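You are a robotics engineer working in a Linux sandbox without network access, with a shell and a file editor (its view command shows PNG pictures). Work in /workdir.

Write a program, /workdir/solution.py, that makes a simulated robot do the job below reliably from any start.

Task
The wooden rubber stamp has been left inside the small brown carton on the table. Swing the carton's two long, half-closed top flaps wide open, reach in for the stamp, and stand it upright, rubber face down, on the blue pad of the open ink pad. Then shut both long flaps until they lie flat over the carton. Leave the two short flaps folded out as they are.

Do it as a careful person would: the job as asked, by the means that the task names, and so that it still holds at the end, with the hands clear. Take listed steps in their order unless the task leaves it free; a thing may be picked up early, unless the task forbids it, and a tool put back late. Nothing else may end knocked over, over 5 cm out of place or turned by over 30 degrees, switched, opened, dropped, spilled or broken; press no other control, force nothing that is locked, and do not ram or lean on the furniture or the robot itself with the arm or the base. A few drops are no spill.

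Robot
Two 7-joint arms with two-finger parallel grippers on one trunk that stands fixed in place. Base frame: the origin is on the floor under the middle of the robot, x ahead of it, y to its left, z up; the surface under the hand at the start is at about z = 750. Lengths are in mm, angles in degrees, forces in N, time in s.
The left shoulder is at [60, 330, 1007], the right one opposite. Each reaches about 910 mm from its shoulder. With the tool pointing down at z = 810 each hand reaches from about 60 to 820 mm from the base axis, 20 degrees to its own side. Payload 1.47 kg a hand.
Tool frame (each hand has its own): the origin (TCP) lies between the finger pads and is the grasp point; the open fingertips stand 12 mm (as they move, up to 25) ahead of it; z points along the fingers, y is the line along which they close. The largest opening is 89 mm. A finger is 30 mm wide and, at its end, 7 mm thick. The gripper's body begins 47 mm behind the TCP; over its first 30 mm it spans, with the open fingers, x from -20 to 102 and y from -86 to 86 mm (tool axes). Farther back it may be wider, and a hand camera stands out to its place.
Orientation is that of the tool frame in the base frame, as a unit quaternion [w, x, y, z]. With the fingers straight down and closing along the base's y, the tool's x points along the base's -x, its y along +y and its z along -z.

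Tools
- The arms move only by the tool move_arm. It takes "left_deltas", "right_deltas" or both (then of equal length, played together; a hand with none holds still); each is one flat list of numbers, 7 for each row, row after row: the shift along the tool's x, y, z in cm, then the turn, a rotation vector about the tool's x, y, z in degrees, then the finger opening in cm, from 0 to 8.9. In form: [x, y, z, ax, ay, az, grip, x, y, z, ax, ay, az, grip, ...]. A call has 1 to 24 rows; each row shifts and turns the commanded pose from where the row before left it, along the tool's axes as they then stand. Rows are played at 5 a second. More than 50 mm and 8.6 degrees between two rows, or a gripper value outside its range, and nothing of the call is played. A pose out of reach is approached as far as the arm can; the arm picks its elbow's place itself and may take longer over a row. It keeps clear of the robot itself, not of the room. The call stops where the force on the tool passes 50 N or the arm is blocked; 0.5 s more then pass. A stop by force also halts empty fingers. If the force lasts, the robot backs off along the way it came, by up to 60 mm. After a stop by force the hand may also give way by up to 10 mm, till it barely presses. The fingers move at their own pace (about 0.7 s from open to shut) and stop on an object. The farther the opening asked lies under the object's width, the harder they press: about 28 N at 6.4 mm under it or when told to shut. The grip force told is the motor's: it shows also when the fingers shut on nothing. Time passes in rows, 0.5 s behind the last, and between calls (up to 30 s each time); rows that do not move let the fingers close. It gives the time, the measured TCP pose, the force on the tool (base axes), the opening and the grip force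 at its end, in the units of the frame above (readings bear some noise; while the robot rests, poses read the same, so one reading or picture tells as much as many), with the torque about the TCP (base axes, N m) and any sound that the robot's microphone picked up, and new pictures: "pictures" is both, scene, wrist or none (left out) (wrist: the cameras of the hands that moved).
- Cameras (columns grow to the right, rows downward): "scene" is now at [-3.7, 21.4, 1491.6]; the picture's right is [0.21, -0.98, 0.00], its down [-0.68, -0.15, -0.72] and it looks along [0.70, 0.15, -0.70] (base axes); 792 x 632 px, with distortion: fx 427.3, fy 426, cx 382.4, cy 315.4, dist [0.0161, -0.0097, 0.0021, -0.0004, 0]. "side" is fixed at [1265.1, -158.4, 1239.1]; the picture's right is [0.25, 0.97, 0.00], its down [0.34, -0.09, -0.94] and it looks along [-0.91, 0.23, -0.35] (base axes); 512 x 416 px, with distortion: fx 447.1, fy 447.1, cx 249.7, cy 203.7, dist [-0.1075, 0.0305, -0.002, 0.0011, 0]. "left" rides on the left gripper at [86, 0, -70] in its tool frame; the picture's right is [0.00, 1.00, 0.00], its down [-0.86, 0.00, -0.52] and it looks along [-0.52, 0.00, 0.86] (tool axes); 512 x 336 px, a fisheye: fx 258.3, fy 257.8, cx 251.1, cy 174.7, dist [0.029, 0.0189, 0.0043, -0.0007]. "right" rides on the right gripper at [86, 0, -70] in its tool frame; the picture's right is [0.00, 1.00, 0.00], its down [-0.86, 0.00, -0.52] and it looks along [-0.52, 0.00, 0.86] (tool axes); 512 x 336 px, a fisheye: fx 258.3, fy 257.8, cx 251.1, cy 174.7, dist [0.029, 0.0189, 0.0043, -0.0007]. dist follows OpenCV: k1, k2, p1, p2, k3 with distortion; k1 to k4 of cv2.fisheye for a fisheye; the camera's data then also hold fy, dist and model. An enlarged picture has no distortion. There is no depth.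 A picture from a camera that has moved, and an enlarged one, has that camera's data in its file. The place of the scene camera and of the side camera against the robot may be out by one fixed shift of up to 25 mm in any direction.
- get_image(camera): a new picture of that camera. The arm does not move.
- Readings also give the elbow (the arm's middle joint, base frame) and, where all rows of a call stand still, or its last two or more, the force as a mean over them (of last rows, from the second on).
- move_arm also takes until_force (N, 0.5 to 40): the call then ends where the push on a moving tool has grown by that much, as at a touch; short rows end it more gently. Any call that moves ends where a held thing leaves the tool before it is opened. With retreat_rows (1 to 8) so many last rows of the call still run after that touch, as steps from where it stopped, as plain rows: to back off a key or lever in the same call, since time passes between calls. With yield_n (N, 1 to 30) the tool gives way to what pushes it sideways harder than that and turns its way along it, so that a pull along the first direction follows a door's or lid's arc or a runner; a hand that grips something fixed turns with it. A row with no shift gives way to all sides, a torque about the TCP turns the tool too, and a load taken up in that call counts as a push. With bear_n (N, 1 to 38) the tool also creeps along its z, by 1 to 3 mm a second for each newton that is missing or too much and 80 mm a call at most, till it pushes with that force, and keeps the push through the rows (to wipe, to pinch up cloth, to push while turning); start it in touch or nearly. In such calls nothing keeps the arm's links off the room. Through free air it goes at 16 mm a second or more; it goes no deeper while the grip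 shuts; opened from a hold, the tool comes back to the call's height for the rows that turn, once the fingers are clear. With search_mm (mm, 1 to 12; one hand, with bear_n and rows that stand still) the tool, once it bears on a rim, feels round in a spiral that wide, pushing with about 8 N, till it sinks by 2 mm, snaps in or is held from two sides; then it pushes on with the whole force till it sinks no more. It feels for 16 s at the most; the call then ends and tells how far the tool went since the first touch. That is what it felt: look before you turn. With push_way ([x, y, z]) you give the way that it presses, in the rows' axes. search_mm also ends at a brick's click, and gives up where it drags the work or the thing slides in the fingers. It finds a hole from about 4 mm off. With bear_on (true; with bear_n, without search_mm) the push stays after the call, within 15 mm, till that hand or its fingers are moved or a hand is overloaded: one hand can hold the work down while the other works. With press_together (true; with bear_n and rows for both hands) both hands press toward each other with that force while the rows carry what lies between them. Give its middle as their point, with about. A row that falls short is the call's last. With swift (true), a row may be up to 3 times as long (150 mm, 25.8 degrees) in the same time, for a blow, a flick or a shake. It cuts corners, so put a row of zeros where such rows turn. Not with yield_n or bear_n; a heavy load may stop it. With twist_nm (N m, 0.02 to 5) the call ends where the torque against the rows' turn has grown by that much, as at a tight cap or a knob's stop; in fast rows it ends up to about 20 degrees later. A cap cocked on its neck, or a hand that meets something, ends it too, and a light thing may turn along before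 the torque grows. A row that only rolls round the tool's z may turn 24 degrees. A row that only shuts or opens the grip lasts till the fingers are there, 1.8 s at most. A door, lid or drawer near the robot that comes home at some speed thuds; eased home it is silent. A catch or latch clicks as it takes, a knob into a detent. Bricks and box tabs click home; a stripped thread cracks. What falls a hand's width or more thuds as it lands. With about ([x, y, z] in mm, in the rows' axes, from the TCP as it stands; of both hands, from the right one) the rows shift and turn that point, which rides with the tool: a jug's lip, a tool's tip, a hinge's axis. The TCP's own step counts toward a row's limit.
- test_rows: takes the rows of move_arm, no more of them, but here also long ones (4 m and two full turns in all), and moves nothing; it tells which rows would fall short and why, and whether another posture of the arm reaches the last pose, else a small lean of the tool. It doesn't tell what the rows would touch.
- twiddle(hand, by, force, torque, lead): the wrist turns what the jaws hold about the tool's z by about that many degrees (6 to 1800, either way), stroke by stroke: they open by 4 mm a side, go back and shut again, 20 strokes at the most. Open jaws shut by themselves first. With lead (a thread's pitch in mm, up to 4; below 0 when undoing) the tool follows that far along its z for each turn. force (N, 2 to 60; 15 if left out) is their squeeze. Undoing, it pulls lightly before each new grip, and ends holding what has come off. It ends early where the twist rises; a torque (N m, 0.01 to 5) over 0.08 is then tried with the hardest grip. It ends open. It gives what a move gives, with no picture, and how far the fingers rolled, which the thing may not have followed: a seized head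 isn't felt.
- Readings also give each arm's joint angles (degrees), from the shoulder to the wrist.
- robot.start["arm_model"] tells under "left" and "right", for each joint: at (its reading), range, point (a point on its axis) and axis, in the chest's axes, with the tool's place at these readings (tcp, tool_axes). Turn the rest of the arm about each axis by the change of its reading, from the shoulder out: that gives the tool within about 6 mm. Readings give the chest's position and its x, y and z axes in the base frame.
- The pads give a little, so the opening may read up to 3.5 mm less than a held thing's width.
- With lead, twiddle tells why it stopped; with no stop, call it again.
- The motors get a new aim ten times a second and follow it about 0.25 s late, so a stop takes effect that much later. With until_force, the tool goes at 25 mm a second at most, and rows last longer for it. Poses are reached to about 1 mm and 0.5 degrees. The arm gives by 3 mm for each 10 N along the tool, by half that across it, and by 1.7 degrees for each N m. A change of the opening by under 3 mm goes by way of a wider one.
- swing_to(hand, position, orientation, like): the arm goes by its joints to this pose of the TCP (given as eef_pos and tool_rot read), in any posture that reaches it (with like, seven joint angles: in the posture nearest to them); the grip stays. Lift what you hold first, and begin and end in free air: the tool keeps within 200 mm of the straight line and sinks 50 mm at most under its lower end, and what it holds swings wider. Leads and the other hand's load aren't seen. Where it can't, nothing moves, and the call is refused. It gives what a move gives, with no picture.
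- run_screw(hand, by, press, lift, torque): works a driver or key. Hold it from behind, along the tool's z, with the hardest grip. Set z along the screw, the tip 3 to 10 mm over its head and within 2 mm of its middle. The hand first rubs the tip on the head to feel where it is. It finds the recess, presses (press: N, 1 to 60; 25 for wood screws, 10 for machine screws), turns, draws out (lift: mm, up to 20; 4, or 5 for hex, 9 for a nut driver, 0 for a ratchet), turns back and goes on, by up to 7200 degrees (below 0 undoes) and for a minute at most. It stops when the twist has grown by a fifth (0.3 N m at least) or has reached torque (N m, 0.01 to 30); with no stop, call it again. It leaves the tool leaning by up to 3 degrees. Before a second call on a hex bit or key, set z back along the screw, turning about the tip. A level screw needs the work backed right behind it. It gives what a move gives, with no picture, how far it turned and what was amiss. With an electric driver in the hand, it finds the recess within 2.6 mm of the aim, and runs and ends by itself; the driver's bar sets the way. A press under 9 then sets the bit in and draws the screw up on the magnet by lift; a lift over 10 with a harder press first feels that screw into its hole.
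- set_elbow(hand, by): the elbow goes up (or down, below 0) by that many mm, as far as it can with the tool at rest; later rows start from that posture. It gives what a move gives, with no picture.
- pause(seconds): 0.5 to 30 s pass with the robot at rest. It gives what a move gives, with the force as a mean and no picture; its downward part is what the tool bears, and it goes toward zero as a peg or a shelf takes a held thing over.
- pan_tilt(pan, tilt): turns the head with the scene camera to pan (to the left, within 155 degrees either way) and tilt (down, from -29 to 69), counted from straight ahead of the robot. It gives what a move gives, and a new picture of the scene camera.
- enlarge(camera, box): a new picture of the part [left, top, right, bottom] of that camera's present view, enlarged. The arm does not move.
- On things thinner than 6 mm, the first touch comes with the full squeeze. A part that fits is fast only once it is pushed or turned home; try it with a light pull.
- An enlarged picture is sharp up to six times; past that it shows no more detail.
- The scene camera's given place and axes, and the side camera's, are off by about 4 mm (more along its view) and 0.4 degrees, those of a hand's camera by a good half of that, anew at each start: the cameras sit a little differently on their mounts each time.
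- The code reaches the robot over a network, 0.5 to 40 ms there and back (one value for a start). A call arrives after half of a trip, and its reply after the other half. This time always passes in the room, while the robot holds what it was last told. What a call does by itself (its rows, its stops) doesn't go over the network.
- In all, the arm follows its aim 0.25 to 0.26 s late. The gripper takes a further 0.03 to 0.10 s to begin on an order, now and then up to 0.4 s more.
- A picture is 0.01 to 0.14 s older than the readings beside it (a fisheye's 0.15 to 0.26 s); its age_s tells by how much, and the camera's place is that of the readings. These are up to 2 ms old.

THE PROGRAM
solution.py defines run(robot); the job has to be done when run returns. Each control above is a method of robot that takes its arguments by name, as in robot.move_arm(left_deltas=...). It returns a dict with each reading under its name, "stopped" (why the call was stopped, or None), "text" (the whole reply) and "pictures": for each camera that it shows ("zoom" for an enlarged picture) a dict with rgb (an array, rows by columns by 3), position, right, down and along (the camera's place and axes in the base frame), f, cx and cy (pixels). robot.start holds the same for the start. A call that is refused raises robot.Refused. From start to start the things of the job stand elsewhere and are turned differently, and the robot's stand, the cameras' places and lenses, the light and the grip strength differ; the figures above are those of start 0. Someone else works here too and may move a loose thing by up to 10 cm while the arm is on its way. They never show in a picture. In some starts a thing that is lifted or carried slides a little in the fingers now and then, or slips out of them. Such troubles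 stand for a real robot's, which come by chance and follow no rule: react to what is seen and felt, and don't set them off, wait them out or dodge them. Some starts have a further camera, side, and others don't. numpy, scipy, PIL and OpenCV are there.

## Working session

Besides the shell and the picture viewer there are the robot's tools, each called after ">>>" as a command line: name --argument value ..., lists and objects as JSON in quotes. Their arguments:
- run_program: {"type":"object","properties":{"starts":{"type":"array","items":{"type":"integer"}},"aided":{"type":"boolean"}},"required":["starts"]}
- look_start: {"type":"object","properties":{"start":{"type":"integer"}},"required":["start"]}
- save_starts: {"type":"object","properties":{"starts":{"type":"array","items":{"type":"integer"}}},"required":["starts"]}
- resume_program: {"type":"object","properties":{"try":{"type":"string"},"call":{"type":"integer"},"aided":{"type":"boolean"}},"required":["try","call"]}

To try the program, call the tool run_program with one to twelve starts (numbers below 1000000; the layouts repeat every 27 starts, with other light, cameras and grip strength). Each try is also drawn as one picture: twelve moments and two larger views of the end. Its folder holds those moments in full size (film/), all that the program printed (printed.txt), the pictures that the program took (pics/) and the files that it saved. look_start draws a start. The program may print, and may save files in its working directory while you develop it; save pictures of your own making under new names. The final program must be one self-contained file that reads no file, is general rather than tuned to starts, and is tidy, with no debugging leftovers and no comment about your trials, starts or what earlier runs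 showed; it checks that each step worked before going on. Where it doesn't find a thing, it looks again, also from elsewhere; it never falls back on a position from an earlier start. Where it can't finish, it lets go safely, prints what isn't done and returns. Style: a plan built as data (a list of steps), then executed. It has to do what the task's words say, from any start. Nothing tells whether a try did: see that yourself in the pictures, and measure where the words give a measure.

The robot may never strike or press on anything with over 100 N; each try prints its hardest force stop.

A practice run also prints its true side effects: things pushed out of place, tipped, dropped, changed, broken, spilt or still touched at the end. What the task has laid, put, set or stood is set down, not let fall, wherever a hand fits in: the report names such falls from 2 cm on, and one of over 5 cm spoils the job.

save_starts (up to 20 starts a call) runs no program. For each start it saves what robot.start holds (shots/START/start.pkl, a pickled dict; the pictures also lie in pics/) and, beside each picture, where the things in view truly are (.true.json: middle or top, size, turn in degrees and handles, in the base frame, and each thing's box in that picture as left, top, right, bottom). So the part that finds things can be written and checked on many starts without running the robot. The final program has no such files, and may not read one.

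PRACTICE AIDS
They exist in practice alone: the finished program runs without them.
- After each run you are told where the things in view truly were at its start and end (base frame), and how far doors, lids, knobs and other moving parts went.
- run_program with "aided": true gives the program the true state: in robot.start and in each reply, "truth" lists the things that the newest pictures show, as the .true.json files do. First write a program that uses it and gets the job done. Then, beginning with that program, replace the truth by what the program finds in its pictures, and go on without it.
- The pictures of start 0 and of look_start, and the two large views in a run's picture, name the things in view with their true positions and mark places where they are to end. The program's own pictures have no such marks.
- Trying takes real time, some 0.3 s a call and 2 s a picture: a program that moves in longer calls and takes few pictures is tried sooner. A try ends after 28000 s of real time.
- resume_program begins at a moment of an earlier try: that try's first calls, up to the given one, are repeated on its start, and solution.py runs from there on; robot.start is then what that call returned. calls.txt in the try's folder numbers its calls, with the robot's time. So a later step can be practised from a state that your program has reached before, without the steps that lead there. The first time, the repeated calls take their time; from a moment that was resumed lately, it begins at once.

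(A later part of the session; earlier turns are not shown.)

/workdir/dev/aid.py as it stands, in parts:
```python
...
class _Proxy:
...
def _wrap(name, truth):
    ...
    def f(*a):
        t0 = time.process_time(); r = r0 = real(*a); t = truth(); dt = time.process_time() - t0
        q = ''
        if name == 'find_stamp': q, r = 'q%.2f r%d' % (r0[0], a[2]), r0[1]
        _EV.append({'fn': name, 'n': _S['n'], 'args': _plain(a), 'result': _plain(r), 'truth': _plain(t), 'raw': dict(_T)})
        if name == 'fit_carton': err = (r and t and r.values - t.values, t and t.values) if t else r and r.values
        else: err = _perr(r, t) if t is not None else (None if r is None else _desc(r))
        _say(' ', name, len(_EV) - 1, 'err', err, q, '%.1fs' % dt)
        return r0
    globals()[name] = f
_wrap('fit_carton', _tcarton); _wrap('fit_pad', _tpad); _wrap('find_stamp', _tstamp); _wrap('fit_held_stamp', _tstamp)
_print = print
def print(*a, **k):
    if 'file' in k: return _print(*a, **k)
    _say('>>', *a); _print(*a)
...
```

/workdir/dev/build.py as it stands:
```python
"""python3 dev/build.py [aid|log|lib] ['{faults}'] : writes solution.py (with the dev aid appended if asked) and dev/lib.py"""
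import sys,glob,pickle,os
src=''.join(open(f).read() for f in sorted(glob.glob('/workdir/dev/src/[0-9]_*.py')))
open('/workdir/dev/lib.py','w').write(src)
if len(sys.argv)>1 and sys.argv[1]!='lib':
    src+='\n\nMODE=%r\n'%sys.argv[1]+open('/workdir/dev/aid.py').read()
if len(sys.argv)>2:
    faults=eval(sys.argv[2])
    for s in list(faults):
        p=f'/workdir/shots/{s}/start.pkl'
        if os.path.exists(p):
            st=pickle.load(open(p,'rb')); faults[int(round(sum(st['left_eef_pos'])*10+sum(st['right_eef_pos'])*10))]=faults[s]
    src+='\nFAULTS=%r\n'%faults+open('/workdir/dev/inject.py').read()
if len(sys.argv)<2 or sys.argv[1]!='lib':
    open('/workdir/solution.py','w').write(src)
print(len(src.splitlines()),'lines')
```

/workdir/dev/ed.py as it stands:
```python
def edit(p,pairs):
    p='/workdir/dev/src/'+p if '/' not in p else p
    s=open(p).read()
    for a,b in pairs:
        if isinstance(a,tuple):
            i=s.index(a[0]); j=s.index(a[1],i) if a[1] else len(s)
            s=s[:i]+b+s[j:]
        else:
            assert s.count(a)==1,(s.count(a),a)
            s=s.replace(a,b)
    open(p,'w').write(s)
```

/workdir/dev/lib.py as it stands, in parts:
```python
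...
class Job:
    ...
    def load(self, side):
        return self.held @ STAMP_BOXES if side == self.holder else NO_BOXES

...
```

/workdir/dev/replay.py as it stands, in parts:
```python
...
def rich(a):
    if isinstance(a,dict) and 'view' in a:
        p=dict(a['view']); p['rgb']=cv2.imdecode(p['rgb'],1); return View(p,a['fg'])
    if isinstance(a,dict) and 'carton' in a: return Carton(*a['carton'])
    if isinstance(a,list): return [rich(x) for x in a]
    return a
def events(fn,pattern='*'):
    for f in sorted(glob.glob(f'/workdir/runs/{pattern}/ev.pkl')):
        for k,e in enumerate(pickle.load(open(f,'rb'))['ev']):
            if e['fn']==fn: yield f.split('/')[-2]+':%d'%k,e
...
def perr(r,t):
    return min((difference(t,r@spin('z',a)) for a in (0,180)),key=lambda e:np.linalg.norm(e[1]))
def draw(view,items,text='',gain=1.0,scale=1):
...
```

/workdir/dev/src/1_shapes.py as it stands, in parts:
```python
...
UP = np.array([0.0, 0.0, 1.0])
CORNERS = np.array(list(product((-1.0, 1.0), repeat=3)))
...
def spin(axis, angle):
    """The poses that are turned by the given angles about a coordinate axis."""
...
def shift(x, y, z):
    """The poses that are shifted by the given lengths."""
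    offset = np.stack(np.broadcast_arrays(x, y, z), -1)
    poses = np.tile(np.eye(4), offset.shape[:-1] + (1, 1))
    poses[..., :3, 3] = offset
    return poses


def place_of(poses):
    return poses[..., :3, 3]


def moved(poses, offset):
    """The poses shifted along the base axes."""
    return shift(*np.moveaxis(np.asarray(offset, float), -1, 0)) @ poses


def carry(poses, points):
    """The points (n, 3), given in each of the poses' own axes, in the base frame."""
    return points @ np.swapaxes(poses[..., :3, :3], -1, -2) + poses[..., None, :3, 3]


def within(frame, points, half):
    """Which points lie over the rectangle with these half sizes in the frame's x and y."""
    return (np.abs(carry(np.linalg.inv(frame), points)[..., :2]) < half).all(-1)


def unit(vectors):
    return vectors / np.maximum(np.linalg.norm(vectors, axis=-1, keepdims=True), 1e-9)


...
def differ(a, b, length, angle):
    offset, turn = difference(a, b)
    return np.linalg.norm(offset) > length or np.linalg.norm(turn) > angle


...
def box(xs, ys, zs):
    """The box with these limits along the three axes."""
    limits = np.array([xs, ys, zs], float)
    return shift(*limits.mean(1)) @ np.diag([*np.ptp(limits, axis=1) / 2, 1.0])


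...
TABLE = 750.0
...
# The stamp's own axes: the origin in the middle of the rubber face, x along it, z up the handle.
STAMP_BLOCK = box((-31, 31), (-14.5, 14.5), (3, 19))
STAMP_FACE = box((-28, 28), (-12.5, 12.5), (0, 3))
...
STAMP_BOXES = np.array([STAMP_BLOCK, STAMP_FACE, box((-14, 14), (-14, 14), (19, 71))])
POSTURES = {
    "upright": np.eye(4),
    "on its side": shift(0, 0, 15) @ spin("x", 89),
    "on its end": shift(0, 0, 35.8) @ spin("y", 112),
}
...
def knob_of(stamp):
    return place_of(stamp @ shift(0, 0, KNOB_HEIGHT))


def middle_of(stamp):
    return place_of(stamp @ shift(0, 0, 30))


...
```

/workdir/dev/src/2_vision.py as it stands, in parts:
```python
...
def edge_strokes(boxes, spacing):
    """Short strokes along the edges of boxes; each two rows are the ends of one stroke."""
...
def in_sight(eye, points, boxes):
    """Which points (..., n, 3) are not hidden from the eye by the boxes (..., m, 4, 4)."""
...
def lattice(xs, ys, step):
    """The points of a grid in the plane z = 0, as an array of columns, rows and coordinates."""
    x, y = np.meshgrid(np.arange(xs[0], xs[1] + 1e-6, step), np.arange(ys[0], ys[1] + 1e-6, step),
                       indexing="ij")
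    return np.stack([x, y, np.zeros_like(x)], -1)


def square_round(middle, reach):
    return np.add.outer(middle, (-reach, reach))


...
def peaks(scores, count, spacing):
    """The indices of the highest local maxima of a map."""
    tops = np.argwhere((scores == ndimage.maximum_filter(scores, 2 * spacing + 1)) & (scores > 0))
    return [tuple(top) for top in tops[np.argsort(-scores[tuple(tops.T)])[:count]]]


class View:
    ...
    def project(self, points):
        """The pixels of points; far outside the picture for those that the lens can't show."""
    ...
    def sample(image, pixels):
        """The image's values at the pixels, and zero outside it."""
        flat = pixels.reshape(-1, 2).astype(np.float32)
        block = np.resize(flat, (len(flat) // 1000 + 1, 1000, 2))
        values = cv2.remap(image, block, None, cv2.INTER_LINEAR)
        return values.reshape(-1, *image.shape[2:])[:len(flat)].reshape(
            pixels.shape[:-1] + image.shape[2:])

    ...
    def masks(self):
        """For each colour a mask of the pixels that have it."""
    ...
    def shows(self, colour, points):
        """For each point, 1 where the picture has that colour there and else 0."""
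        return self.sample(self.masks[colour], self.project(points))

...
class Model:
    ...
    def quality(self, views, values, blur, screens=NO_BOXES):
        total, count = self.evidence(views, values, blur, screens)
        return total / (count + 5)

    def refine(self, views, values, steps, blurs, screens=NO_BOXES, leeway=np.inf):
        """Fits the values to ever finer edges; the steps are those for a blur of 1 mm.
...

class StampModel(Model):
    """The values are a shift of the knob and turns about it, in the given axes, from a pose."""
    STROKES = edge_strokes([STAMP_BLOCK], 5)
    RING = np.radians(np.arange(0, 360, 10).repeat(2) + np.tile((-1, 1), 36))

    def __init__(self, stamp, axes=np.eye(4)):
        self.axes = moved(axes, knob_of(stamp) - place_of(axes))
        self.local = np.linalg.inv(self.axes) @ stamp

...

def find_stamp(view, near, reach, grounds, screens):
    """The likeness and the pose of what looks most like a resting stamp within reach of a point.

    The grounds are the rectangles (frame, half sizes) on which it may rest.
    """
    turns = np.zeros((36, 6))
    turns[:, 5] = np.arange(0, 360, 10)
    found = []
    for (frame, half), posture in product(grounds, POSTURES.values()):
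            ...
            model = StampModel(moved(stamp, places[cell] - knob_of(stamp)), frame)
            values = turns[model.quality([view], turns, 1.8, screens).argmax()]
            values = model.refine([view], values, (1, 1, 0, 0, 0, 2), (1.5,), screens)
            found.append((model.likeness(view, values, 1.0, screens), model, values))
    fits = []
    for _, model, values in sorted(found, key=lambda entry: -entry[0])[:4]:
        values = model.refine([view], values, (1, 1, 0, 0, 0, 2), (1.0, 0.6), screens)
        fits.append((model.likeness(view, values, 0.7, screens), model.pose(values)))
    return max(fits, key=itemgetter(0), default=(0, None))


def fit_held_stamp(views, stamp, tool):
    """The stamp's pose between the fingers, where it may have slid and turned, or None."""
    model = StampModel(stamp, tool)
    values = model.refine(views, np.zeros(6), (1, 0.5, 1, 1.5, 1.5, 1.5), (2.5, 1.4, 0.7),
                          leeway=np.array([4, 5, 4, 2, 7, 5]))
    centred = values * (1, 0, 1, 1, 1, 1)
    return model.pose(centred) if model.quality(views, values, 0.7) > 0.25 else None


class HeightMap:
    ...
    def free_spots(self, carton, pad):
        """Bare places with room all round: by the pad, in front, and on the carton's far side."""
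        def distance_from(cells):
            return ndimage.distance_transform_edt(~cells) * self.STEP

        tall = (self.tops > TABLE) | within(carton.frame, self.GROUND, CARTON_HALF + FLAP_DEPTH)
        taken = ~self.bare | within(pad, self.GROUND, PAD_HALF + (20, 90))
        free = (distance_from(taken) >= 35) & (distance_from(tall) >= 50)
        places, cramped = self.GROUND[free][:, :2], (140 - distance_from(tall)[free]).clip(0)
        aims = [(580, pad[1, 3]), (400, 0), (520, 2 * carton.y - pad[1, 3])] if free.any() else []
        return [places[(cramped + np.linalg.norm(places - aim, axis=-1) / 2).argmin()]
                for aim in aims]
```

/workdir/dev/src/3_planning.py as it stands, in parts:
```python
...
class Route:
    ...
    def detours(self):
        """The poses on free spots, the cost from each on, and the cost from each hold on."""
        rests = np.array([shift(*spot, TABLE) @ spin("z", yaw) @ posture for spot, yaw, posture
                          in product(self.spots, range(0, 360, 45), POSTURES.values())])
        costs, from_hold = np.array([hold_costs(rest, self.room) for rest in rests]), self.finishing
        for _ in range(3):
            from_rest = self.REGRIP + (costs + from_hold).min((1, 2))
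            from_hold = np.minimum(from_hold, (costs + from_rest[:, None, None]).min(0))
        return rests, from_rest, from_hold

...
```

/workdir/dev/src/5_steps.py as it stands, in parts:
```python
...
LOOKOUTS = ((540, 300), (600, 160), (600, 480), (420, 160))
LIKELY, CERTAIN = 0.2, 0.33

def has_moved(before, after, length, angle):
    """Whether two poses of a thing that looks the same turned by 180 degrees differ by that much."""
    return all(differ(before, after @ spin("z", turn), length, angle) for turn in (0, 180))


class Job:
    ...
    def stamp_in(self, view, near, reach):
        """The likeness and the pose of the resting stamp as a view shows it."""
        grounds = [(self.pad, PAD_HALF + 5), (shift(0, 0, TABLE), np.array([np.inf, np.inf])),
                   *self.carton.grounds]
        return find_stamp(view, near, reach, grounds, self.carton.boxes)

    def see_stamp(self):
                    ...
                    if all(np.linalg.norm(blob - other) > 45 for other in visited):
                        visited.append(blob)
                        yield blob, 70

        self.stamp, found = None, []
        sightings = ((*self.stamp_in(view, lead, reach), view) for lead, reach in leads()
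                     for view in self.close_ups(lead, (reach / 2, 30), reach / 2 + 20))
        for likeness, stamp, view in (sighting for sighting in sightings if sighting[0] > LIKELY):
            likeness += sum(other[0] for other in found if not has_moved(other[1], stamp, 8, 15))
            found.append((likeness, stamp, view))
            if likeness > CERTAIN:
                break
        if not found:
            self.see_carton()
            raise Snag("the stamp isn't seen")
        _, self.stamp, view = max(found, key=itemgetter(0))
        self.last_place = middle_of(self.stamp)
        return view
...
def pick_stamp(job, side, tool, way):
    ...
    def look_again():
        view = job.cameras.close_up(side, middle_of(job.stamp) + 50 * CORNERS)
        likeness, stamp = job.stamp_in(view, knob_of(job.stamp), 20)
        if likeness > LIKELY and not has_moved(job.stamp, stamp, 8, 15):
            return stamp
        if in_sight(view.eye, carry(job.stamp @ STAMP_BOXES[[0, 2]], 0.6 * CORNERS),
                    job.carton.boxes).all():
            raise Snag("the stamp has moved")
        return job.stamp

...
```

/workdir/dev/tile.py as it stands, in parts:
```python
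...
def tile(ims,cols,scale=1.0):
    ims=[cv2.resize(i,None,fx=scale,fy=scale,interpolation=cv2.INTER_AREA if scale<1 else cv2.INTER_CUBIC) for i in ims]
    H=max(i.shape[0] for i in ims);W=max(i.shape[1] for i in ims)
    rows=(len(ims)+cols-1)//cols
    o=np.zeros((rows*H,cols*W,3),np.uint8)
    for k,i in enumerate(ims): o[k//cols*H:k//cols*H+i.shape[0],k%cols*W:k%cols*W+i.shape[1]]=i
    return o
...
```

View /workdir/dev/t.png

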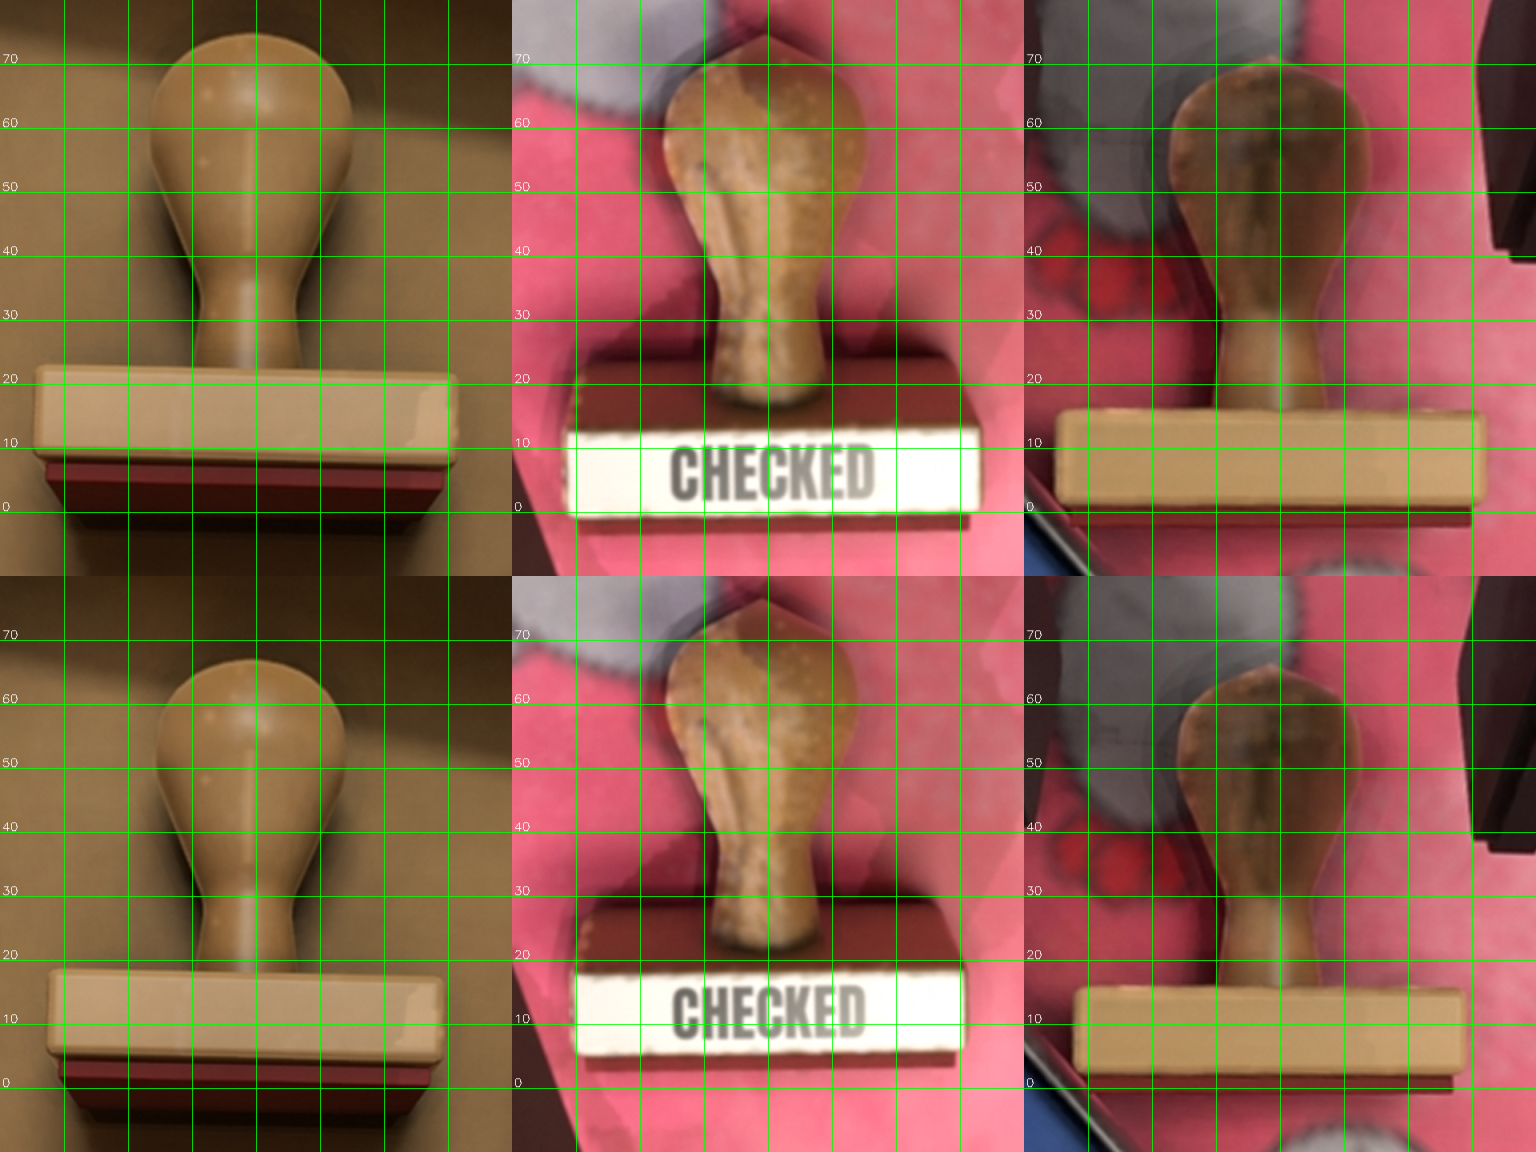

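```bash
cd /workdir/dev; cat > mkset.py <<'E'
from replay import *
out=[];keys=[]
for tag,e in events('find_stamp','01[1236789]*'):
    t=e['truth']
    if t is None: continue
    st=e['raw']['rubber stamp']
    a=e['args']; eye=np.array(a[0]['view']['position']); key=(tag.split(':')[0],eye,knob_of(t),a[2])
    if any(k[0]==key[0] and np.linalg.norm(k[1]-eye)<12 and np.linalg.norm(k[2]-key[2])<4 and k[3]==key[3] for k in keys): continue
    keys.append(key)
    if tag[:3]<'017': a[3]=[(f,h+16*(f[2,3]>800)) for f,h in a[3]]
    v=rich(a[0]); pts=carry(t@STAMP_BOXES[[0,2]],0.6*CORNERS).reshape(-1,3)
    vis=(in_sight(v.eye,pts,a[4])*v.sample(v.unhidden,v.project(pts))).mean()
    inr=np.abs(knob_of(t)[:2]-a[1][:2]).max()<a[2]
    if st['n']!=e['n']: vis=0
    out.append(dict(tag=tag,args=a,truth=t,vis=vis,inr=inr,up=t[2,2]>.9,r=a[2]))
pickle.dump(out,open('/workdir/dev/set.pkl','wb'))
print(len(out),'present',sum(o['vis']>.8 and o['inr'] for o in out),'lying',sum(o['vis']>.8 and o['inr'] and not o['up'] for o in out),'absent',sum(o['vis']<.1 for o in out),'r20',sum(o['r']==20 for o in out))
E
python3 mkset.py; python3 - <<'E'
from ed import edit
edit('1_shapes.py',[(('STAMP_BLOCK = box(','POSTURES = {'),'''STAMP_BLOCK = box((-30.7, 30.7), (-14, 14), (3, 17))
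STAMP_FACE = box((-28.5, 28.5), (-12, 12), (0, 3))
KNOB_HEIGHT, KNOB_RADIUS, KNOB_TAPER = 56.5, 15.5, 0.39
NECK_HEIGHT, NECK_RADIUS = 34.0, 7.7
STAMP_BOXES = np.array([STAMP_BLOCK, STAMP_FACE, box((-14, 14), (-14, 14), (17, 71))])
''')])
edit('2_vision.py',[(('class StampModel(Model):','def find_stamp'),'''def handle_radius(height):
    """The radius of the largest ball in the stamp's handle at this height."""
    return np.maximum(KNOB_RADIUS - KNOB_TAPER * (KNOB_HEIGHT - height), NECK_RADIUS)


def handle_outline(stamps, eye):
    """Strokes along the outline that the handle shows: round the knob, then down both flanks."""
    knobs, axis = knob_of(stamps)[..., None, :], stamps[..., None, :3, 2]
    ray = unit(knobs - eye)
    aside = np.cross(ray, axis) + 1e-6
    shoulder = np.arccos((-KNOB_TAPER / np.linalg.norm(aside, axis=-1)).clip(-1))
    round_knob = (np.arange(-15, 15).repeat(2) + np.tile((0.4, 0.6), 30)) / 15
    flank = np.tile(np.add.outer((53, 49, 45, 41, 37, 30, 26, 22), (0.5, -0.5)).ravel(), 2)
    heights = np.append(np.full(60, KNOB_HEIGHT), flank)
    angles = (np.append(round_knob, np.repeat((1, -1), 16))
              * np.where(heights > NECK_HEIGHT, shoulder, np.pi / 2))[..., None]
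    spokes = np.cross(unit(aside), ray) * np.cos(angles) + unit(aside) * np.sin(angles)
    return knobs + axis * (heights - KNOB_HEIGHT)[:, None] + spokes * handle_radius(heights)[:, None]


class StampModel(Model):
    """The values are a shift of the knob and turns about it, in the given axes, from a pose."""
    STROKES = edge_strokes([STAMP_BLOCK], 4.5)
    BALLS = np.array([KNOB_HEIGHT, 46, 37, 29, 22])

    def __init__(self, stamp, axes=np.eye(4)):
        self.axes = moved(axes, knob_of(stamp) - place_of(axes))
        self.local = np.linalg.inv(self.axes) @ stamp

    def pose(self, values):
        x, y, z, roll, pitch, yaw = np.moveaxis(values, -1, 0)
        return (self.axes @ shift(x, y, z) @ spin("x", roll) @ spin("y", pitch) @ spin("z", yaw)
                @ self.local)

    def boxes(self, values):
        return self.pose(values)[..., None, :, :] @ STAMP_BOXES[:2]

    def strokes(self, values, eye):
        pose = self.pose(values)
        return np.concatenate([carry(pose, self.STROKES), handle_outline(pose, eye)], -2)

    def visible(self, view, values, screens):
        points = self.strokes(values, view.eye)[..., ::2, :]
        balls = carry(self.pose(values), np.outer(self.BALLS, UP))[..., None, :, :] - points[..., None, :]
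        back = unit(view.eye - points)[..., None, :]
        miss = balls - back * (balls * back).sum(-1, keepdims=True).clip(0)
        past_handle = (np.linalg.norm(miss, axis=-1) > handle_radius(self.BALLS) - 0.8).all(-1)
        return super().visible(view, values, screens) & past_handle

    def likeness(self, view, values, blur, screens):
        """How fully the fainter of the two outlines, the block's and the knob's, shows."""
        support, seen = view.support(self.strokes(values, view.eye), blur)
        seen = seen * self.visible(view, values, screens)
        parts = np.split(np.array([support * seen, seen]), [len(self.STROKES) // 2], 1)
        return min(supported.sum() / (shown.sum() + 15) for supported, shown in parts)


''')])
E
python3 build.py lib; cat > t_dim.py <<'E'
from replay import *
S=[o for o in pickle.load(open('set.pkl','rb')) if o['vis']>.9 and o['inr']]
rng=np.random.default_rng(0)
S=[o for o in S if not o['up']][::2]+[o for o in S if o['up']][::5]
V=[rich(o['args'][0]) for o in S]; print(len(S))
P=[]
for o,v in zip(S,V):
    m=StampModel(o['truth']); val=m.refine([v],np.zeros(6),(1,1,0,0,0,2),(3,1.5,.8),o['args'][4]); P.append(m.pose(val))
def ev():
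    q=[]
    for o,v,p in zip(S,V,P):
        m=StampModel(p); val=m.refine([v],np.zeros(6),(1,1,0,0,0,2),(.8,.5),o['args'][4]); q.append(m.quality([v],val,.5,o['args'][4]))
    q=np.array(q); up=np.array([o['up'] for o in S]); return '%.3f %.3f'%(q[up].mean(),q[~up].mean())
def setb(l=30.7,w=14,z0=3,z1=17):
    b=box((-l,l),(-w,w),(z0,z1)); lib.STAMP_BOXES[0]=b; StampModel.STROKES=edge_strokes([b],4.5)
print('base',ev())
for k,vs in dict(l=(30,31.3),w=(13,13.5,14.5,15),z0=(2,4),z1=(16,18)).items():
    for x in vs: setb(**{k:x}); print(k,x,ev(),flush=True)
setb()
for k,vs in dict(KNOB_RADIUS=(15.2,15.8),KNOB_TAPER=(.35,.43),NECK_RADIUS=(7.2,8.2)).items():
    old=getattr(lib,k)
    for x in vs: setattr(lib,k,x); print(k,x,ev(),flush=True)
    setattr(lib,k,old)
for x in (55.5,57.5):
    lib.KNOB_HEIGHT=x; print('KH',x,ev())
lib.KNOB_HEIGHT=56.5
ims=[cv2.resize(draw(v,[(StampModel(p),np.zeros(6),(0,0,255),o['args'][4])],o['tag'],1.3,2)[max(0,int(v.project(middle_of(p))[1]*2)-300):,max(0,int(v.project(middle_of(p))[0]*2)-300):][:600,:600],(400,400)) for o,v,p in list(zip(S,V,P))[::max(1,len(S)//8)][:8]]
cv2.imwrite('t.png',tile(ims,4))
E
timeout 560 python3 t_dim.py
```

```text
219 present 164 lying 43 absent 38 r20 80
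1603 lines
46
base 0.656 0.655
l 30 0.655 0.654
l 31.3 0.629 0.642
w 13 0.602 0.658
w 13.5 0.629 0.656
w 14.5 0.670 0.654
w 15 0.667 0.651
z0 2 0.657 0.650
z0 4 0.658 0.671
z1 16 0.660 0.644
z1 18 0.654 0.654
KNOB_RADIUS 15.2 0.644 0.655
KNOB_RADIUS 15.8 0.652 0.648
KNOB_TAPER 0.35 0.653 0.654
KNOB_TAPER 0.43 0.656 0.651
NECK_RADIUS 7.2 0.656 0.653
NECK_RADIUS 8.2 0.656 0.657
KH 55.5 0.656 0.671
KH 57.5 0.653 0.629
```

View /workdir/dev/t.png

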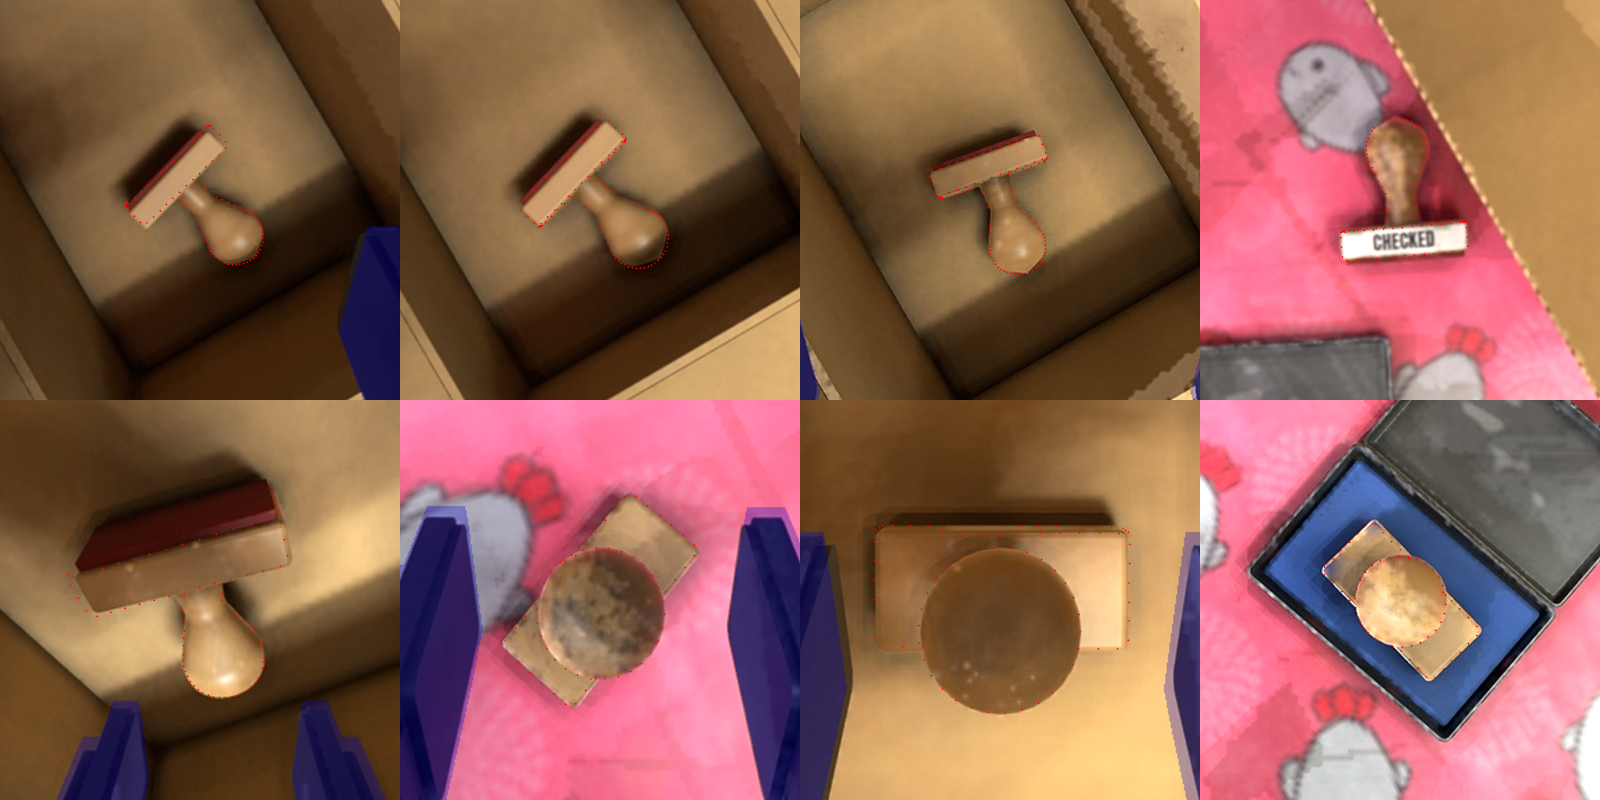

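```bash
cd /workdir/dev; python3 - <<'E'
from ed import edit
edit('1_shapes.py',[('box((-30.7, 30.7), (-14, 14), (3, 17))','box((-30.5, 30.5), (-14.5, 14.5), (4, 17.5))'),('box((-28.5, 28.5), (-12, 12), (0, 3))','box((-28.5, 28.5), (-12.5, 12.5), (0, 4))'),('56.5, 15.5, 0.39','56.0, 15.5, 0.39'),('NECK_RADIUS = 34.0, 7.7','NECK_RADIUS = 34.0, 7.8')])
edit('2_vision.py',[(('def find_stamp','def fit_held_stamp'),'''def roundness(view, knobs):
    """How well a knob's round outline shows at each place, but for the gap of its neck."""
    angles = np.radians(np.arange(0, 360, 10).repeat(2) + np.tile((-1, 1), 36))
    ray = unit(knobs - view.eye)[..., None, :]
    first = unit(np.cross(ray, (0.3, 0.9, 0.3)))
    spokes = first * np.cos(angles)[:, None] + np.cross(ray, first) * np.sin(angles)[:, None]
    support, seen = view.support(knobs[..., None, :] + KNOB_RADIUS * spokes, 1.1)
    return ndimage.uniform_filter1d(support * seen, 24, mode="wrap").max(-1)


def find_stamp(view, near, reach, grounds, screens):
    """The likeness and the pose of what looks most like a resting stamp within reach of a point.

    The grounds are the rectangles (frame, half sizes) on which it may rest.
    """
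    turns = np.zeros((45, 6))
    turns[:, 5] = np.arange(0, 360, 8)
    found = []
    for (frame, half), posture in product(grounds, POSTURES.values()):
        middle = carry(np.linalg.inv(frame), near[None])[0, :2]
        area = np.clip(square_round(middle, reach).T, -half, half).T
        places = carry(frame, lattice(*area, 2.5) + knob_of(posture)[2] * UP)
        possible = in_sight(view.eye, places, screens) & (np.ptp(area, axis=1) > 0).all()
        possible &= view.sample(view.unhidden - view.masks["cloth"], view.project(places)) > 0.5
        for cover, size in grounds:
            if 0 < cover[2, 3] - frame[2, 3] < 30:
                possible &= ~within(cover, places, size)
        if not possible.any():
            continue
        scores = np.zeros(possible.shape)
        scores[possible] = roundness(view, places[possible])
        for cell in peaks(scores, 5, 3):
            stamp = frame @ posture
            model = StampModel(moved(stamp, places[cell] - knob_of(stamp)), frame)
            values = turns[model.quality([view], turns, 1.5, screens).argmax()]
            values = model.refine([view], values, (1, 1, 0, 0, 0, 2), (1.2,), screens)
            found.append((model.likeness(view, values, 0.9, screens), model, values))
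    fits = []
    for _, model, values in sorted(found, key=lambda entry: -entry[0])[:8]:
        values = model.refine([view], values, (1, 1, 0, 0, 0, 2), (0.9, 0.5), screens)
        fits.append((model.likeness(view, values, 0.5, screens), model.pose(values)))
    return max(fits, key=itemgetter(0), default=(0, None))


''')])
E
python3 build.py lib; cat > t_cand.py <<'E'
from replay import *
import inspect
exec(inspect.getsource(lib.find_stamp).replace('return max(fits, key=itemgetter(0), default=(0, None))','return fits'),lib.__dict__)
S=pickle.load(open('set.pkl','rb')); S=[o for o in S if o['r']>20]; k=int(sys.argv[1]); out=[]
for o in S[k::2]:
    a=rich(o['args']); v=a[0]; t0=time.time(); fits=lib.find_stamp(*a); dt=time.time()-t0
    m=StampModel(o['truth']); val=m.refine([v],np.zeros(6),(1,1,0,0,0,2),(2.5,1.4,.9,.5),a[4]) if o['vis']>.5 else np.zeros(6)
    out.append(dict(o,fits=fits,tfit=m.pose(val),dt=dt))
pickle.dump(out,open(f'cand{k}.pkl','wb'))
E
(timeout 570 python3 t_cand.py 0 & timeout 570 python3 t_cand.py 1; wait); cat > t_var.py <<'E'
from replay import *
C=[o for k in (0,1) for o in pickle.load(open(f'cand{k}.pkl','rb'))]
print(len(C),'mean dt',np.mean([o['dt'] for o in C]))
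def same(a,b): return np.linalg.norm(knob_of(a)-knob_of(b))<9 and np.linalg.norm(perr(a,b)[1])<20
Z=np.zeros(6); NB=len(StampModel.STROKES)//2
def feats(v,p,scr):
    m=StampModel(p); st=m.strokes(Z,v.eye); vis=m.visible(v,Z,scr)
    s,seen=v.support(st,.5); seen=seen*vis
    ray=unit(middle_of(p)-v.eye); tang=unit(st[1::2]-st[::2]); nrm=unit(np.cross(tang,ray)).repeat(2,0)
    off=np.array([v.support(st+d*nrm,.5)[0] for d in (-2.5,2.5,-4,4)])
    ext=np.array([v.support(st+d*tang.repeat(2,0),.5)[0] for d in (-1,1)])
    def agg(x,k=15): return min((x*seen)[:NB].sum()/(seen[:NB].sum()+k),(x*seen)[NB:].sum()/(seen[NB:].sum()+k))
    def mean(x,k=15): return (x*seen).sum()/(seen.sum()+k)
    def gm(x,k=15): return np.sqrt(max(0,(x*seen)[:NB].sum()/(seen[:NB].sum()+k))*max(0,(x*seen)[NB:].sum()/(seen[NB:].sum()+k)))
    r1=s-off[:2].mean(0); r2=(s-off[:2].max(0)).clip(0); r3=s-off[2:].mean(0); r4=(s-off[2:].mean(0)).clip(0)
    thr=1/(1+np.exp(-(s-.5)*12))
    return dict(min=agg(s),mean=mean(s),r1min=agg(r1),r1mean=mean(r1),r2min=agg(r2),r3min=agg(r3),r3mean=mean(r3),r4min=agg(r4),r4gm=gm(r4),thr=agg(thr),h3=agg(s-.5*off[2:].mean(0)),h1=agg(s-.5*off[:2].mean(0)),hgm=gm(s-.7*off[2:].mean(0)))
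rows=[]
for o in C:
    v=rich(o['args'][0]); scr=o['args'][4]; pres=o['vis']>.8 and o['inr']
    T=feats(v,o['tfit'],scr) if pres else None
    F=[feats(v,p,scr) for q,p in o['fits'] if not same(p,o['truth'])]
    hit=any(same(p,o['truth']) for q,p in o['fits'])
    if pres and not hit: print('search missed',o['tag'],'%.2f'%T['min'])
    rows.append((o['tag'],T,F,o['vis']))
for k in rows[0][1]:
    t=np.array([T[k] for _,T,F,_ in rows if T]); fa=np.array([max([f[k] for f in F],default=0) for _,T,F,vis in rows if vis<.1]); mg=[(round(T[k]/max([f[k] for f in F]+[1e-3]),2),g) for g,T,F,_ in rows if T]
    print('%-7s true p0 %.2f p5 %.2f p50 %.2f | absent max %.2f p90 %.2f | ratio'%(k,*np.percentile(t,(0,5,50)),fa.max(),np.percentile(fa,90)),[(float(a),b[4:]) for a,b in sorted(mg)[:4]])
E
timeout 500 python3 t_var.py
```

```text
1613 lines
139 mean dt 4.134338684219251
min     true p0 0.32 p5 0.38 p50 0.46 | absent max 0.39 p90 0.32 | ratio [(0.85, 'start4:15'), (0.99, 'start4:40'), (1.09, 'start4:12'), (1.11, 'start107:13')]
mean    true p0 0.49 p5 0.53 p50 0.59 | absent max 0.46 p90 0.42 | ratio [(1.01, 'start4:15'), (1.09, 'start4:40'), (1.17, 'start1:19'), (1.18, 'start4:12')]
r1min   true p0 0.13 p5 0.15 p50 0.28 | absent max 0.20 p90 0.13 | ratio [(1.24, 'start1:19'), (1.3, 'start0:16'), (1.41, 'start2:16'), (1.45, 'start1:18')]
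r1mean  true p0 0.19 p5 0.26 p50 0.37 | absent max 0.27 p90 0.19 | ratio [(1.21, 'start2:43'), (1.25, 'start0:16'), (1.32, 'start2:44'), (1.39, 'start0:14')]
r2min   true p0 0.05 p5 0.12 p50 0.19 | absent max 0.21 p90 0.12 | ratio [(0.83, 'start1:18'), (1.04, 'start1:19'), (1.05, 'start0:16'), (1.09, 'start2:44')]
r3min   true p0 0.20 p5 0.24 p50 0.34 | absent max 0.23 p90 0.19 | ratio [(1.07, 'start1:25'), (1.22, 'start4:12'), (1.35, 'start1:19'), (1.37, 'start0:48')]
r3mean  true p0 0.32 p5 0.35 p50 0.43 | absent max 0.31 p90 0.26 | ratio [(1.19, 'start1:19'), (1.21, 'start1:16'), (1.23, 'start1:25'), (1.26, 'start9:17')]
r4min   true p0 0.21 p5 0.25 p50 0.35 | absent max 0.24 p90 0.21 | ratio [(1.06, 'start1:25'), (1.23, 'start4:12'), (1.34, 'start0:48'), (1.34, 'start1:19')]
r4gm    true p0 0.29 p5 0.31 p50 0.37 | absent max 0.28 p90 0.23 | ratio [(1.14, 'start1:25'), (1.19, 'start9:17'), (1.22, 'start1:19'), (1.41, 'start1:11')]
thr     true p0 0.37 p5 0.42 p50 0.53 | absent max 0.44 p90 0.35 | ratio [(0.83, 'start4:15'), (1.01, 'start4:40'), (1.05, 'start107:13'), (1.09, 'start4:12')]
h3      true p0 0.29 p5 0.31 p50 0.41 | absent max 0.32 p90 0.23 | ratio [(1.03, 'start4:15'), (1.13, 'start1:25'), (1.13, 'start4:12'), (1.21, 'start1:19')]
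h1      true p0 0.27 p5 0.29 p50 0.38 | absent max 0.26 p90 0.22 | ratio [(1.12, 'start4:15'), (1.16, 'start1:25'), (1.17, 'start1:19'), (1.24, 'start4:40')]
hgm     true p0 0.32 p5 0.36 p50 0.40 | absent max 0.31 p90 0.23 | ratio [(1.18, 'start1:19'), (1.21, 'start1:25'), (1.31, 'start4:12'), (1.32, 'start9:17')]
```

```bash
cd /workdir/dev; python3 - <<'E'
from ed import edit
edit('2_vision.py',[(('''    def likeness(self, view, values, blur, screens):
        """How fully''','def roundness'),'''    def likeness(self, view, values, blur, screens):
        """How distinct the outlines of block and handle both are from what lies beside them."""
        strokes = self.strokes(values, view.eye)
        across = unit(np.cross(strokes[1::2] - strokes[::2], strokes[::2] - view.eye)).repeat(2, 0)
        support, seen = view.support(strokes + np.multiply.outer((0, -4, -3, 3, 4), across), blur)
        seen = seen[0] * self.visible(view, values, screens)
        distinct = support[0] - 0.7 * support[1:].mean(0)
        parts = np.split(np.array([distinct * seen, seen]), [len(self.STROKES) // 2], 1)
        return np.sqrt(np.prod([max(part.sum(), 0) / (shown.sum() + 15) for part, shown in parts]))

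    def settle(self, view, trials, blurs, screens):
        """The likeness and the pose after the best of the trials was fitted on its ground."""
        values = trials[self.quality([view], trials, 1.25 * blurs[0], screens).argmax()]
        values = self.refine([view], values, (1, 1, 0, 0, 0, 2), blurs, screens)
        return self.likeness(view, values, 0.75 * blurs[-1], screens), self.pose(values)


def on_ground(xs, ys, yaws):
    """The values of a StampModel for all these shifts and turns on the ground."""
    return np.array(list(product(xs, ys, [0], [0], [0], yaws)), float)


'''),
('''    turns = np.zeros((45, 6))
    turns[:, 5] = np.arange(0, 360, 8)
    found = []
''','''    turns, found = on_ground([0], [0], range(0, 360, 8)), []
'''),
(('            values = turns[model.quality','def fit_held_stamp'),'''            found.append((*model.settle(view, turns, (1.2,), screens), frame))
    found.sort(key=itemgetter(0), reverse=True)
    fits = [StampModel(stamp, frame).settle(view, turns[:1], (0.9, 0.6), screens)
            for _, stamp, frame in found[:6]]
    return max(fits, key=itemgetter(0), default=(0, None))


def track_stamp(view, stamp, screens):
    """The likeness and the exact pose of a stamp that is thought to rest at this pose."""
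    trials = on_ground(range(-8, 9, 2), range(-8, 9, 2), (-6, 0, 6))
    return StampModel(stamp).settle(view, trials, (0.9, 0.6), screens)


'''),
('''        free = (distance_from(taken) >= 35) & (distance_from(tall) >= 50)
''','''        free = (distance_from(taken) >= 45) & (distance_from(tall) >= 50)
        free &= within(shift(580, 0, 0), self.GROUND, (200, 520))
'''),
('''        def distance_from(cells):
            return ndimage''','''        def distance_from(cells):
            return ndimage''')])
edit('3_planning.py',[('''        rests = np.array([shift(*spot, TABLE) @ spin("z", yaw) @ posture for spot, yaw, posture
                          in product(self.spots, range(0, 360, 45), POSTURES.values())])
''','''        centred = [moved(pose, -middle_of(pose) * (1, 1, 0)) for pose in POSTURES.values()]
        rests = np.array([shift(*spot, TABLE) @ spin("z", yaw) @ pose
                          for spot, yaw, pose in product(self.spots, range(0, 360, 45), centred)])
''')])
edit('5_steps.py',[('LIKELY, CERTAIN = 0.2, 0.33','LIKELY, CERTAIN = 0.23, 0.35'),
('''            likeness += sum(other[0] for other in found if not has_moved(other[1], stamp, 8, 15))
''','''            likeness += sum(score for score, other, earlier in found
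                            if differ(earlier.pose, view.pose, 60, 30)
                            and not has_moved(other, stamp, 8, 15))
'''),
('''        likeness, stamp = job.stamp_in(view, knob_of(job.stamp), 20)
        if likeness > LIKELY and not has_moved(job.stamp, stamp, 8, 15):
''','''        likeness, stamp = track_stamp(view, job.stamp, job.carton.boxes)
        if likeness > LIKELY:
''')])
edit('/workdir/dev/aid.py',[("if name == 'find_stamp': q, r = 'q%.2f r%d' % (r0[0], a[2]), r0[1]","if name in ('find_stamp', 'track_stamp'): q, r = 'q%.2f' % r0[0], r0[1]"),("_wrap('find_stamp', _tstamp);","_wrap('find_stamp', _tstamp); _wrap('track_stamp', _tstamp);")])
E
python3 build.py lib; cat > t_find.py <<'E'
from replay import *
S=pickle.load(open('set.pkl','rb')); k=int(sys.argv[1]); rng=np.random.default_rng(k)
for o in S[k::2]:
    a=rich(o['args']); v=a[0]; t=o['truth']; t0=time.time()
    if o['r']>20: q,p=find_stamp(*a); kind='find' if o['vis']>.8 and o['inr'] else 'absent' if o['vis']<.1 else 'part'
    else:
        if o['vis']<.5: continue
        q,p=track_stamp(v,moved(t,(*rng.uniform(-4,4,2),0)),a[4]); kind='track'
        d=rng.uniform(0,360); q2,p2=track_stamp(v,moved(t,rng.uniform(25,50)*spin('z',d)[:3,0]),a[4]); print('lost',o['tag'],q2,np.linalg.norm(knob_of(p2)-knob_of(t)),0,0,0)
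    print(kind,o['tag'],q,*((np.linalg.norm(knob_of(p)-knob_of(t)),np.linalg.norm(perr(p,t)[1])) if p is not None else (999,999)),int(o['up']),time.time()-t0,flush=True)
E
cat > rep.py <<'E'
import numpy as np
L=[l.split() for f in ('/tmp/a.txt','/tmp/b.txt') for l in open(f)]
def f(r): return '%s q%.2f e%.0f/%.0f'%(r[1][2:],*map(float,r[2:5]))
for kind in ('find','track','part','absent','lost'):
    R=sorted([r for r in L if r[0]==kind],key=lambda r:float(r[2]),reverse=kind in('absent','lost','part'))
    print(kind,len(R),'q',np.percentile([float(r[2]) for r in R],(0,5,50,95,100)).round(2),'t%.1f'%np.mean([float(r[6]) for r in R]),' | '.join(map(f,R[:6])))
    if kind in('find','track'): print('    worst',' | '.join(map(f,sorted(R,key=lambda r:-float(r[3])-float(r[4])/3)[:5])))
E
(timeout 570 python3 t_find.py 0 > /tmp/a.txt & timeout 570 python3 t_find.py 1 > /tmp/b.txt; wait); python3 rep.py; grep -n -B7 -A2 "carton has moved" ../runs/017_start2/log.txt | cut -c1-170 | head -24
```

```text
1632 lines
find 91 q [0.2  0.32 0.39 0.46 0.52] t4.1 6_start1:22 q0.20 e45/116 | 6_start1:16 q0.21 e183/126 | 6_start1:13 q0.25 e2/7 | 7_start4:40 q0.27 e5/5 | 6_start1:25 q0.32 e0/6 | 7_start2:16 q0.32 e2/1
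    worst 6_start1:16 q0.21 e183/126 | 6_start1:22 q0.20 e45/116 | 7_start4:15 q0.32 e5/4 | 7_start4:40 q0.27 e5/5 | 7_start4:12 q0.35 e5/4
track 74 q [0.3  0.33 0.4  0.47 0.51] t0.7 7_start0:9 q0.30 e2/0 | 6_start0:9 q0.31 e2/1 | 6_start1:24 q0.32 e0/2 | 7_start0:38 q0.33 e6/3 | 7_start2:8 q0.34 e3/0 | 7_start9:9 q0.35 e0/0
    worst 7_start0:38 q0.33 e6/3 | 7_start2:74 q0.49 e5/0 | 7_start0:12 q0.44 e4/2 | 7_start0:13 q0.38 e4/2 | 7_start0:37 q0.51 e4/2
part 15 q [0.17 0.18 0.21 0.36 0.44] t4.6 6_start4:11 q0.44 e2/1 | 7_start4:117 q0.33 e211/121 | 7_start4:68 q0.28 e48/133 | 7_start4:46 q0.25 e275/121 | 7_start4:67 q0.24 e134/116 | 7_start4:112 q0.22 e261/122
absent 33 q [0.12 0.13 0.19 0.24 0.29] t4.0 7_start2:18 q0.29 e395/90 | 7_start2:17 q0.25 e310/99 | 7_start4:41 q0.24 e331/117 | 7_start2:21 q0.23 e304/162 | 7_start4:59 q0.22 e311/90 | 7_start4:13 q0.22 e243/121
lost 74 q [0.   0.03 0.07 0.14 0.16] t0.0 6_start1:8 q0.16 e14/0 | 6_start4:14 q0.16 e33/0 | 7_start1:8 q0.15 e13/0 | 7_start0:44 q0.14 e42/0 | 7_start0:43 q0.14 e33/0 | 7_start2:39 q0.14 e33/0
92-  129 218s move_ l [ 477  261 1010] h-29 t31 w88.6 F1.0 J [ 24 -31 -18 149   6  32 -28] e1281 
93-  fit_pad 27 err [ 1.7 -2.7  0. ] [0.  0.  0.3]  0.3s
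94-  131 227s move_ r [ 261 -378  956] h90 t31 w0.3 F1.1 J [ 38 -89 -58 153 -30  94 -71] e1042 
95-  133 230s move_ r [ 575 -338  920] h75 t54 w0.3 F0.5 J [ 90 -84 -89 117 -37  56 -64] e1038 
96-  134 231s move_ l [ 477  261 1010] h-29 t31 w0.0 F0.8 J [ 24 -31 -18 149   6  32 -28] e1281 
97-  136 234s move_ l [571 154 917] h-74 t54 w0.0 F0.6 J [ 116  -32 -106  128   45   31 -109] e1250 
98-  fit_carton 28 err (array([39.3, -1.4, -0.2, -1.4, -1. ]), array([600. , -90. ,   0. , 165.4, 166. ]))  1.1s
99:>> stand the stamp on the ink pad: the carton has moved
100-  140 238s move_ l [603 126 953] h-30 t31 w0.0 F0.5 J [ 156   -8 -136  126    3   18  -14] e1291 
101-  141 240s move_ l [603 126 952] h-30 t31 w88.9 F0.5 J [ 156   -8 -136  126    3   18  -14] e1295 
102-  find_stamp 29 err [-0.8 -2.3 -1. ] [ 1.  -1.8  0. ] q0.36 r100 2.2s
103-  fit_pad 30 err [ 1.6 -2.8  0. ] [0.  0.  2.4]  0.3s
104-  144 250s move_ r [ 608 -338  918] h75 t55 w0.3 F0.7 J [ 96 -84 -90 110 -36  56 -65] e1035 
105-  145 252s move_ l [603 127 952] h-30 t31 w0.1 F0.8 J [ 156   -8 -136  126    3   18  -14] e1295 
106-  147 254s move_ l [611 155 919] h-74 t54 w0.1 F0.7 J [ 118  -48 -105  121   16   27  -89] e1196 
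107-  fit_carton 31 err (array([ 0.9, -1. ,  0.5, -1.4, -1. ]), array([600. , -90. ,   0. , 165.4, 166. ]))  1.1s
108:>> stand the stamp on the ink pad: the carton has moved
109-  151 258s move_ l [602 127 952] h-29 t30 w0.1 F0.3 J [ 154   -8 -134  126    1   18  -12] e1291 
110-  152 260s move_ l [602 127 952] h-29 t30 w88.8 F0.5 J [ 154   -8 -134  126    1   18  -12] e1291 
```

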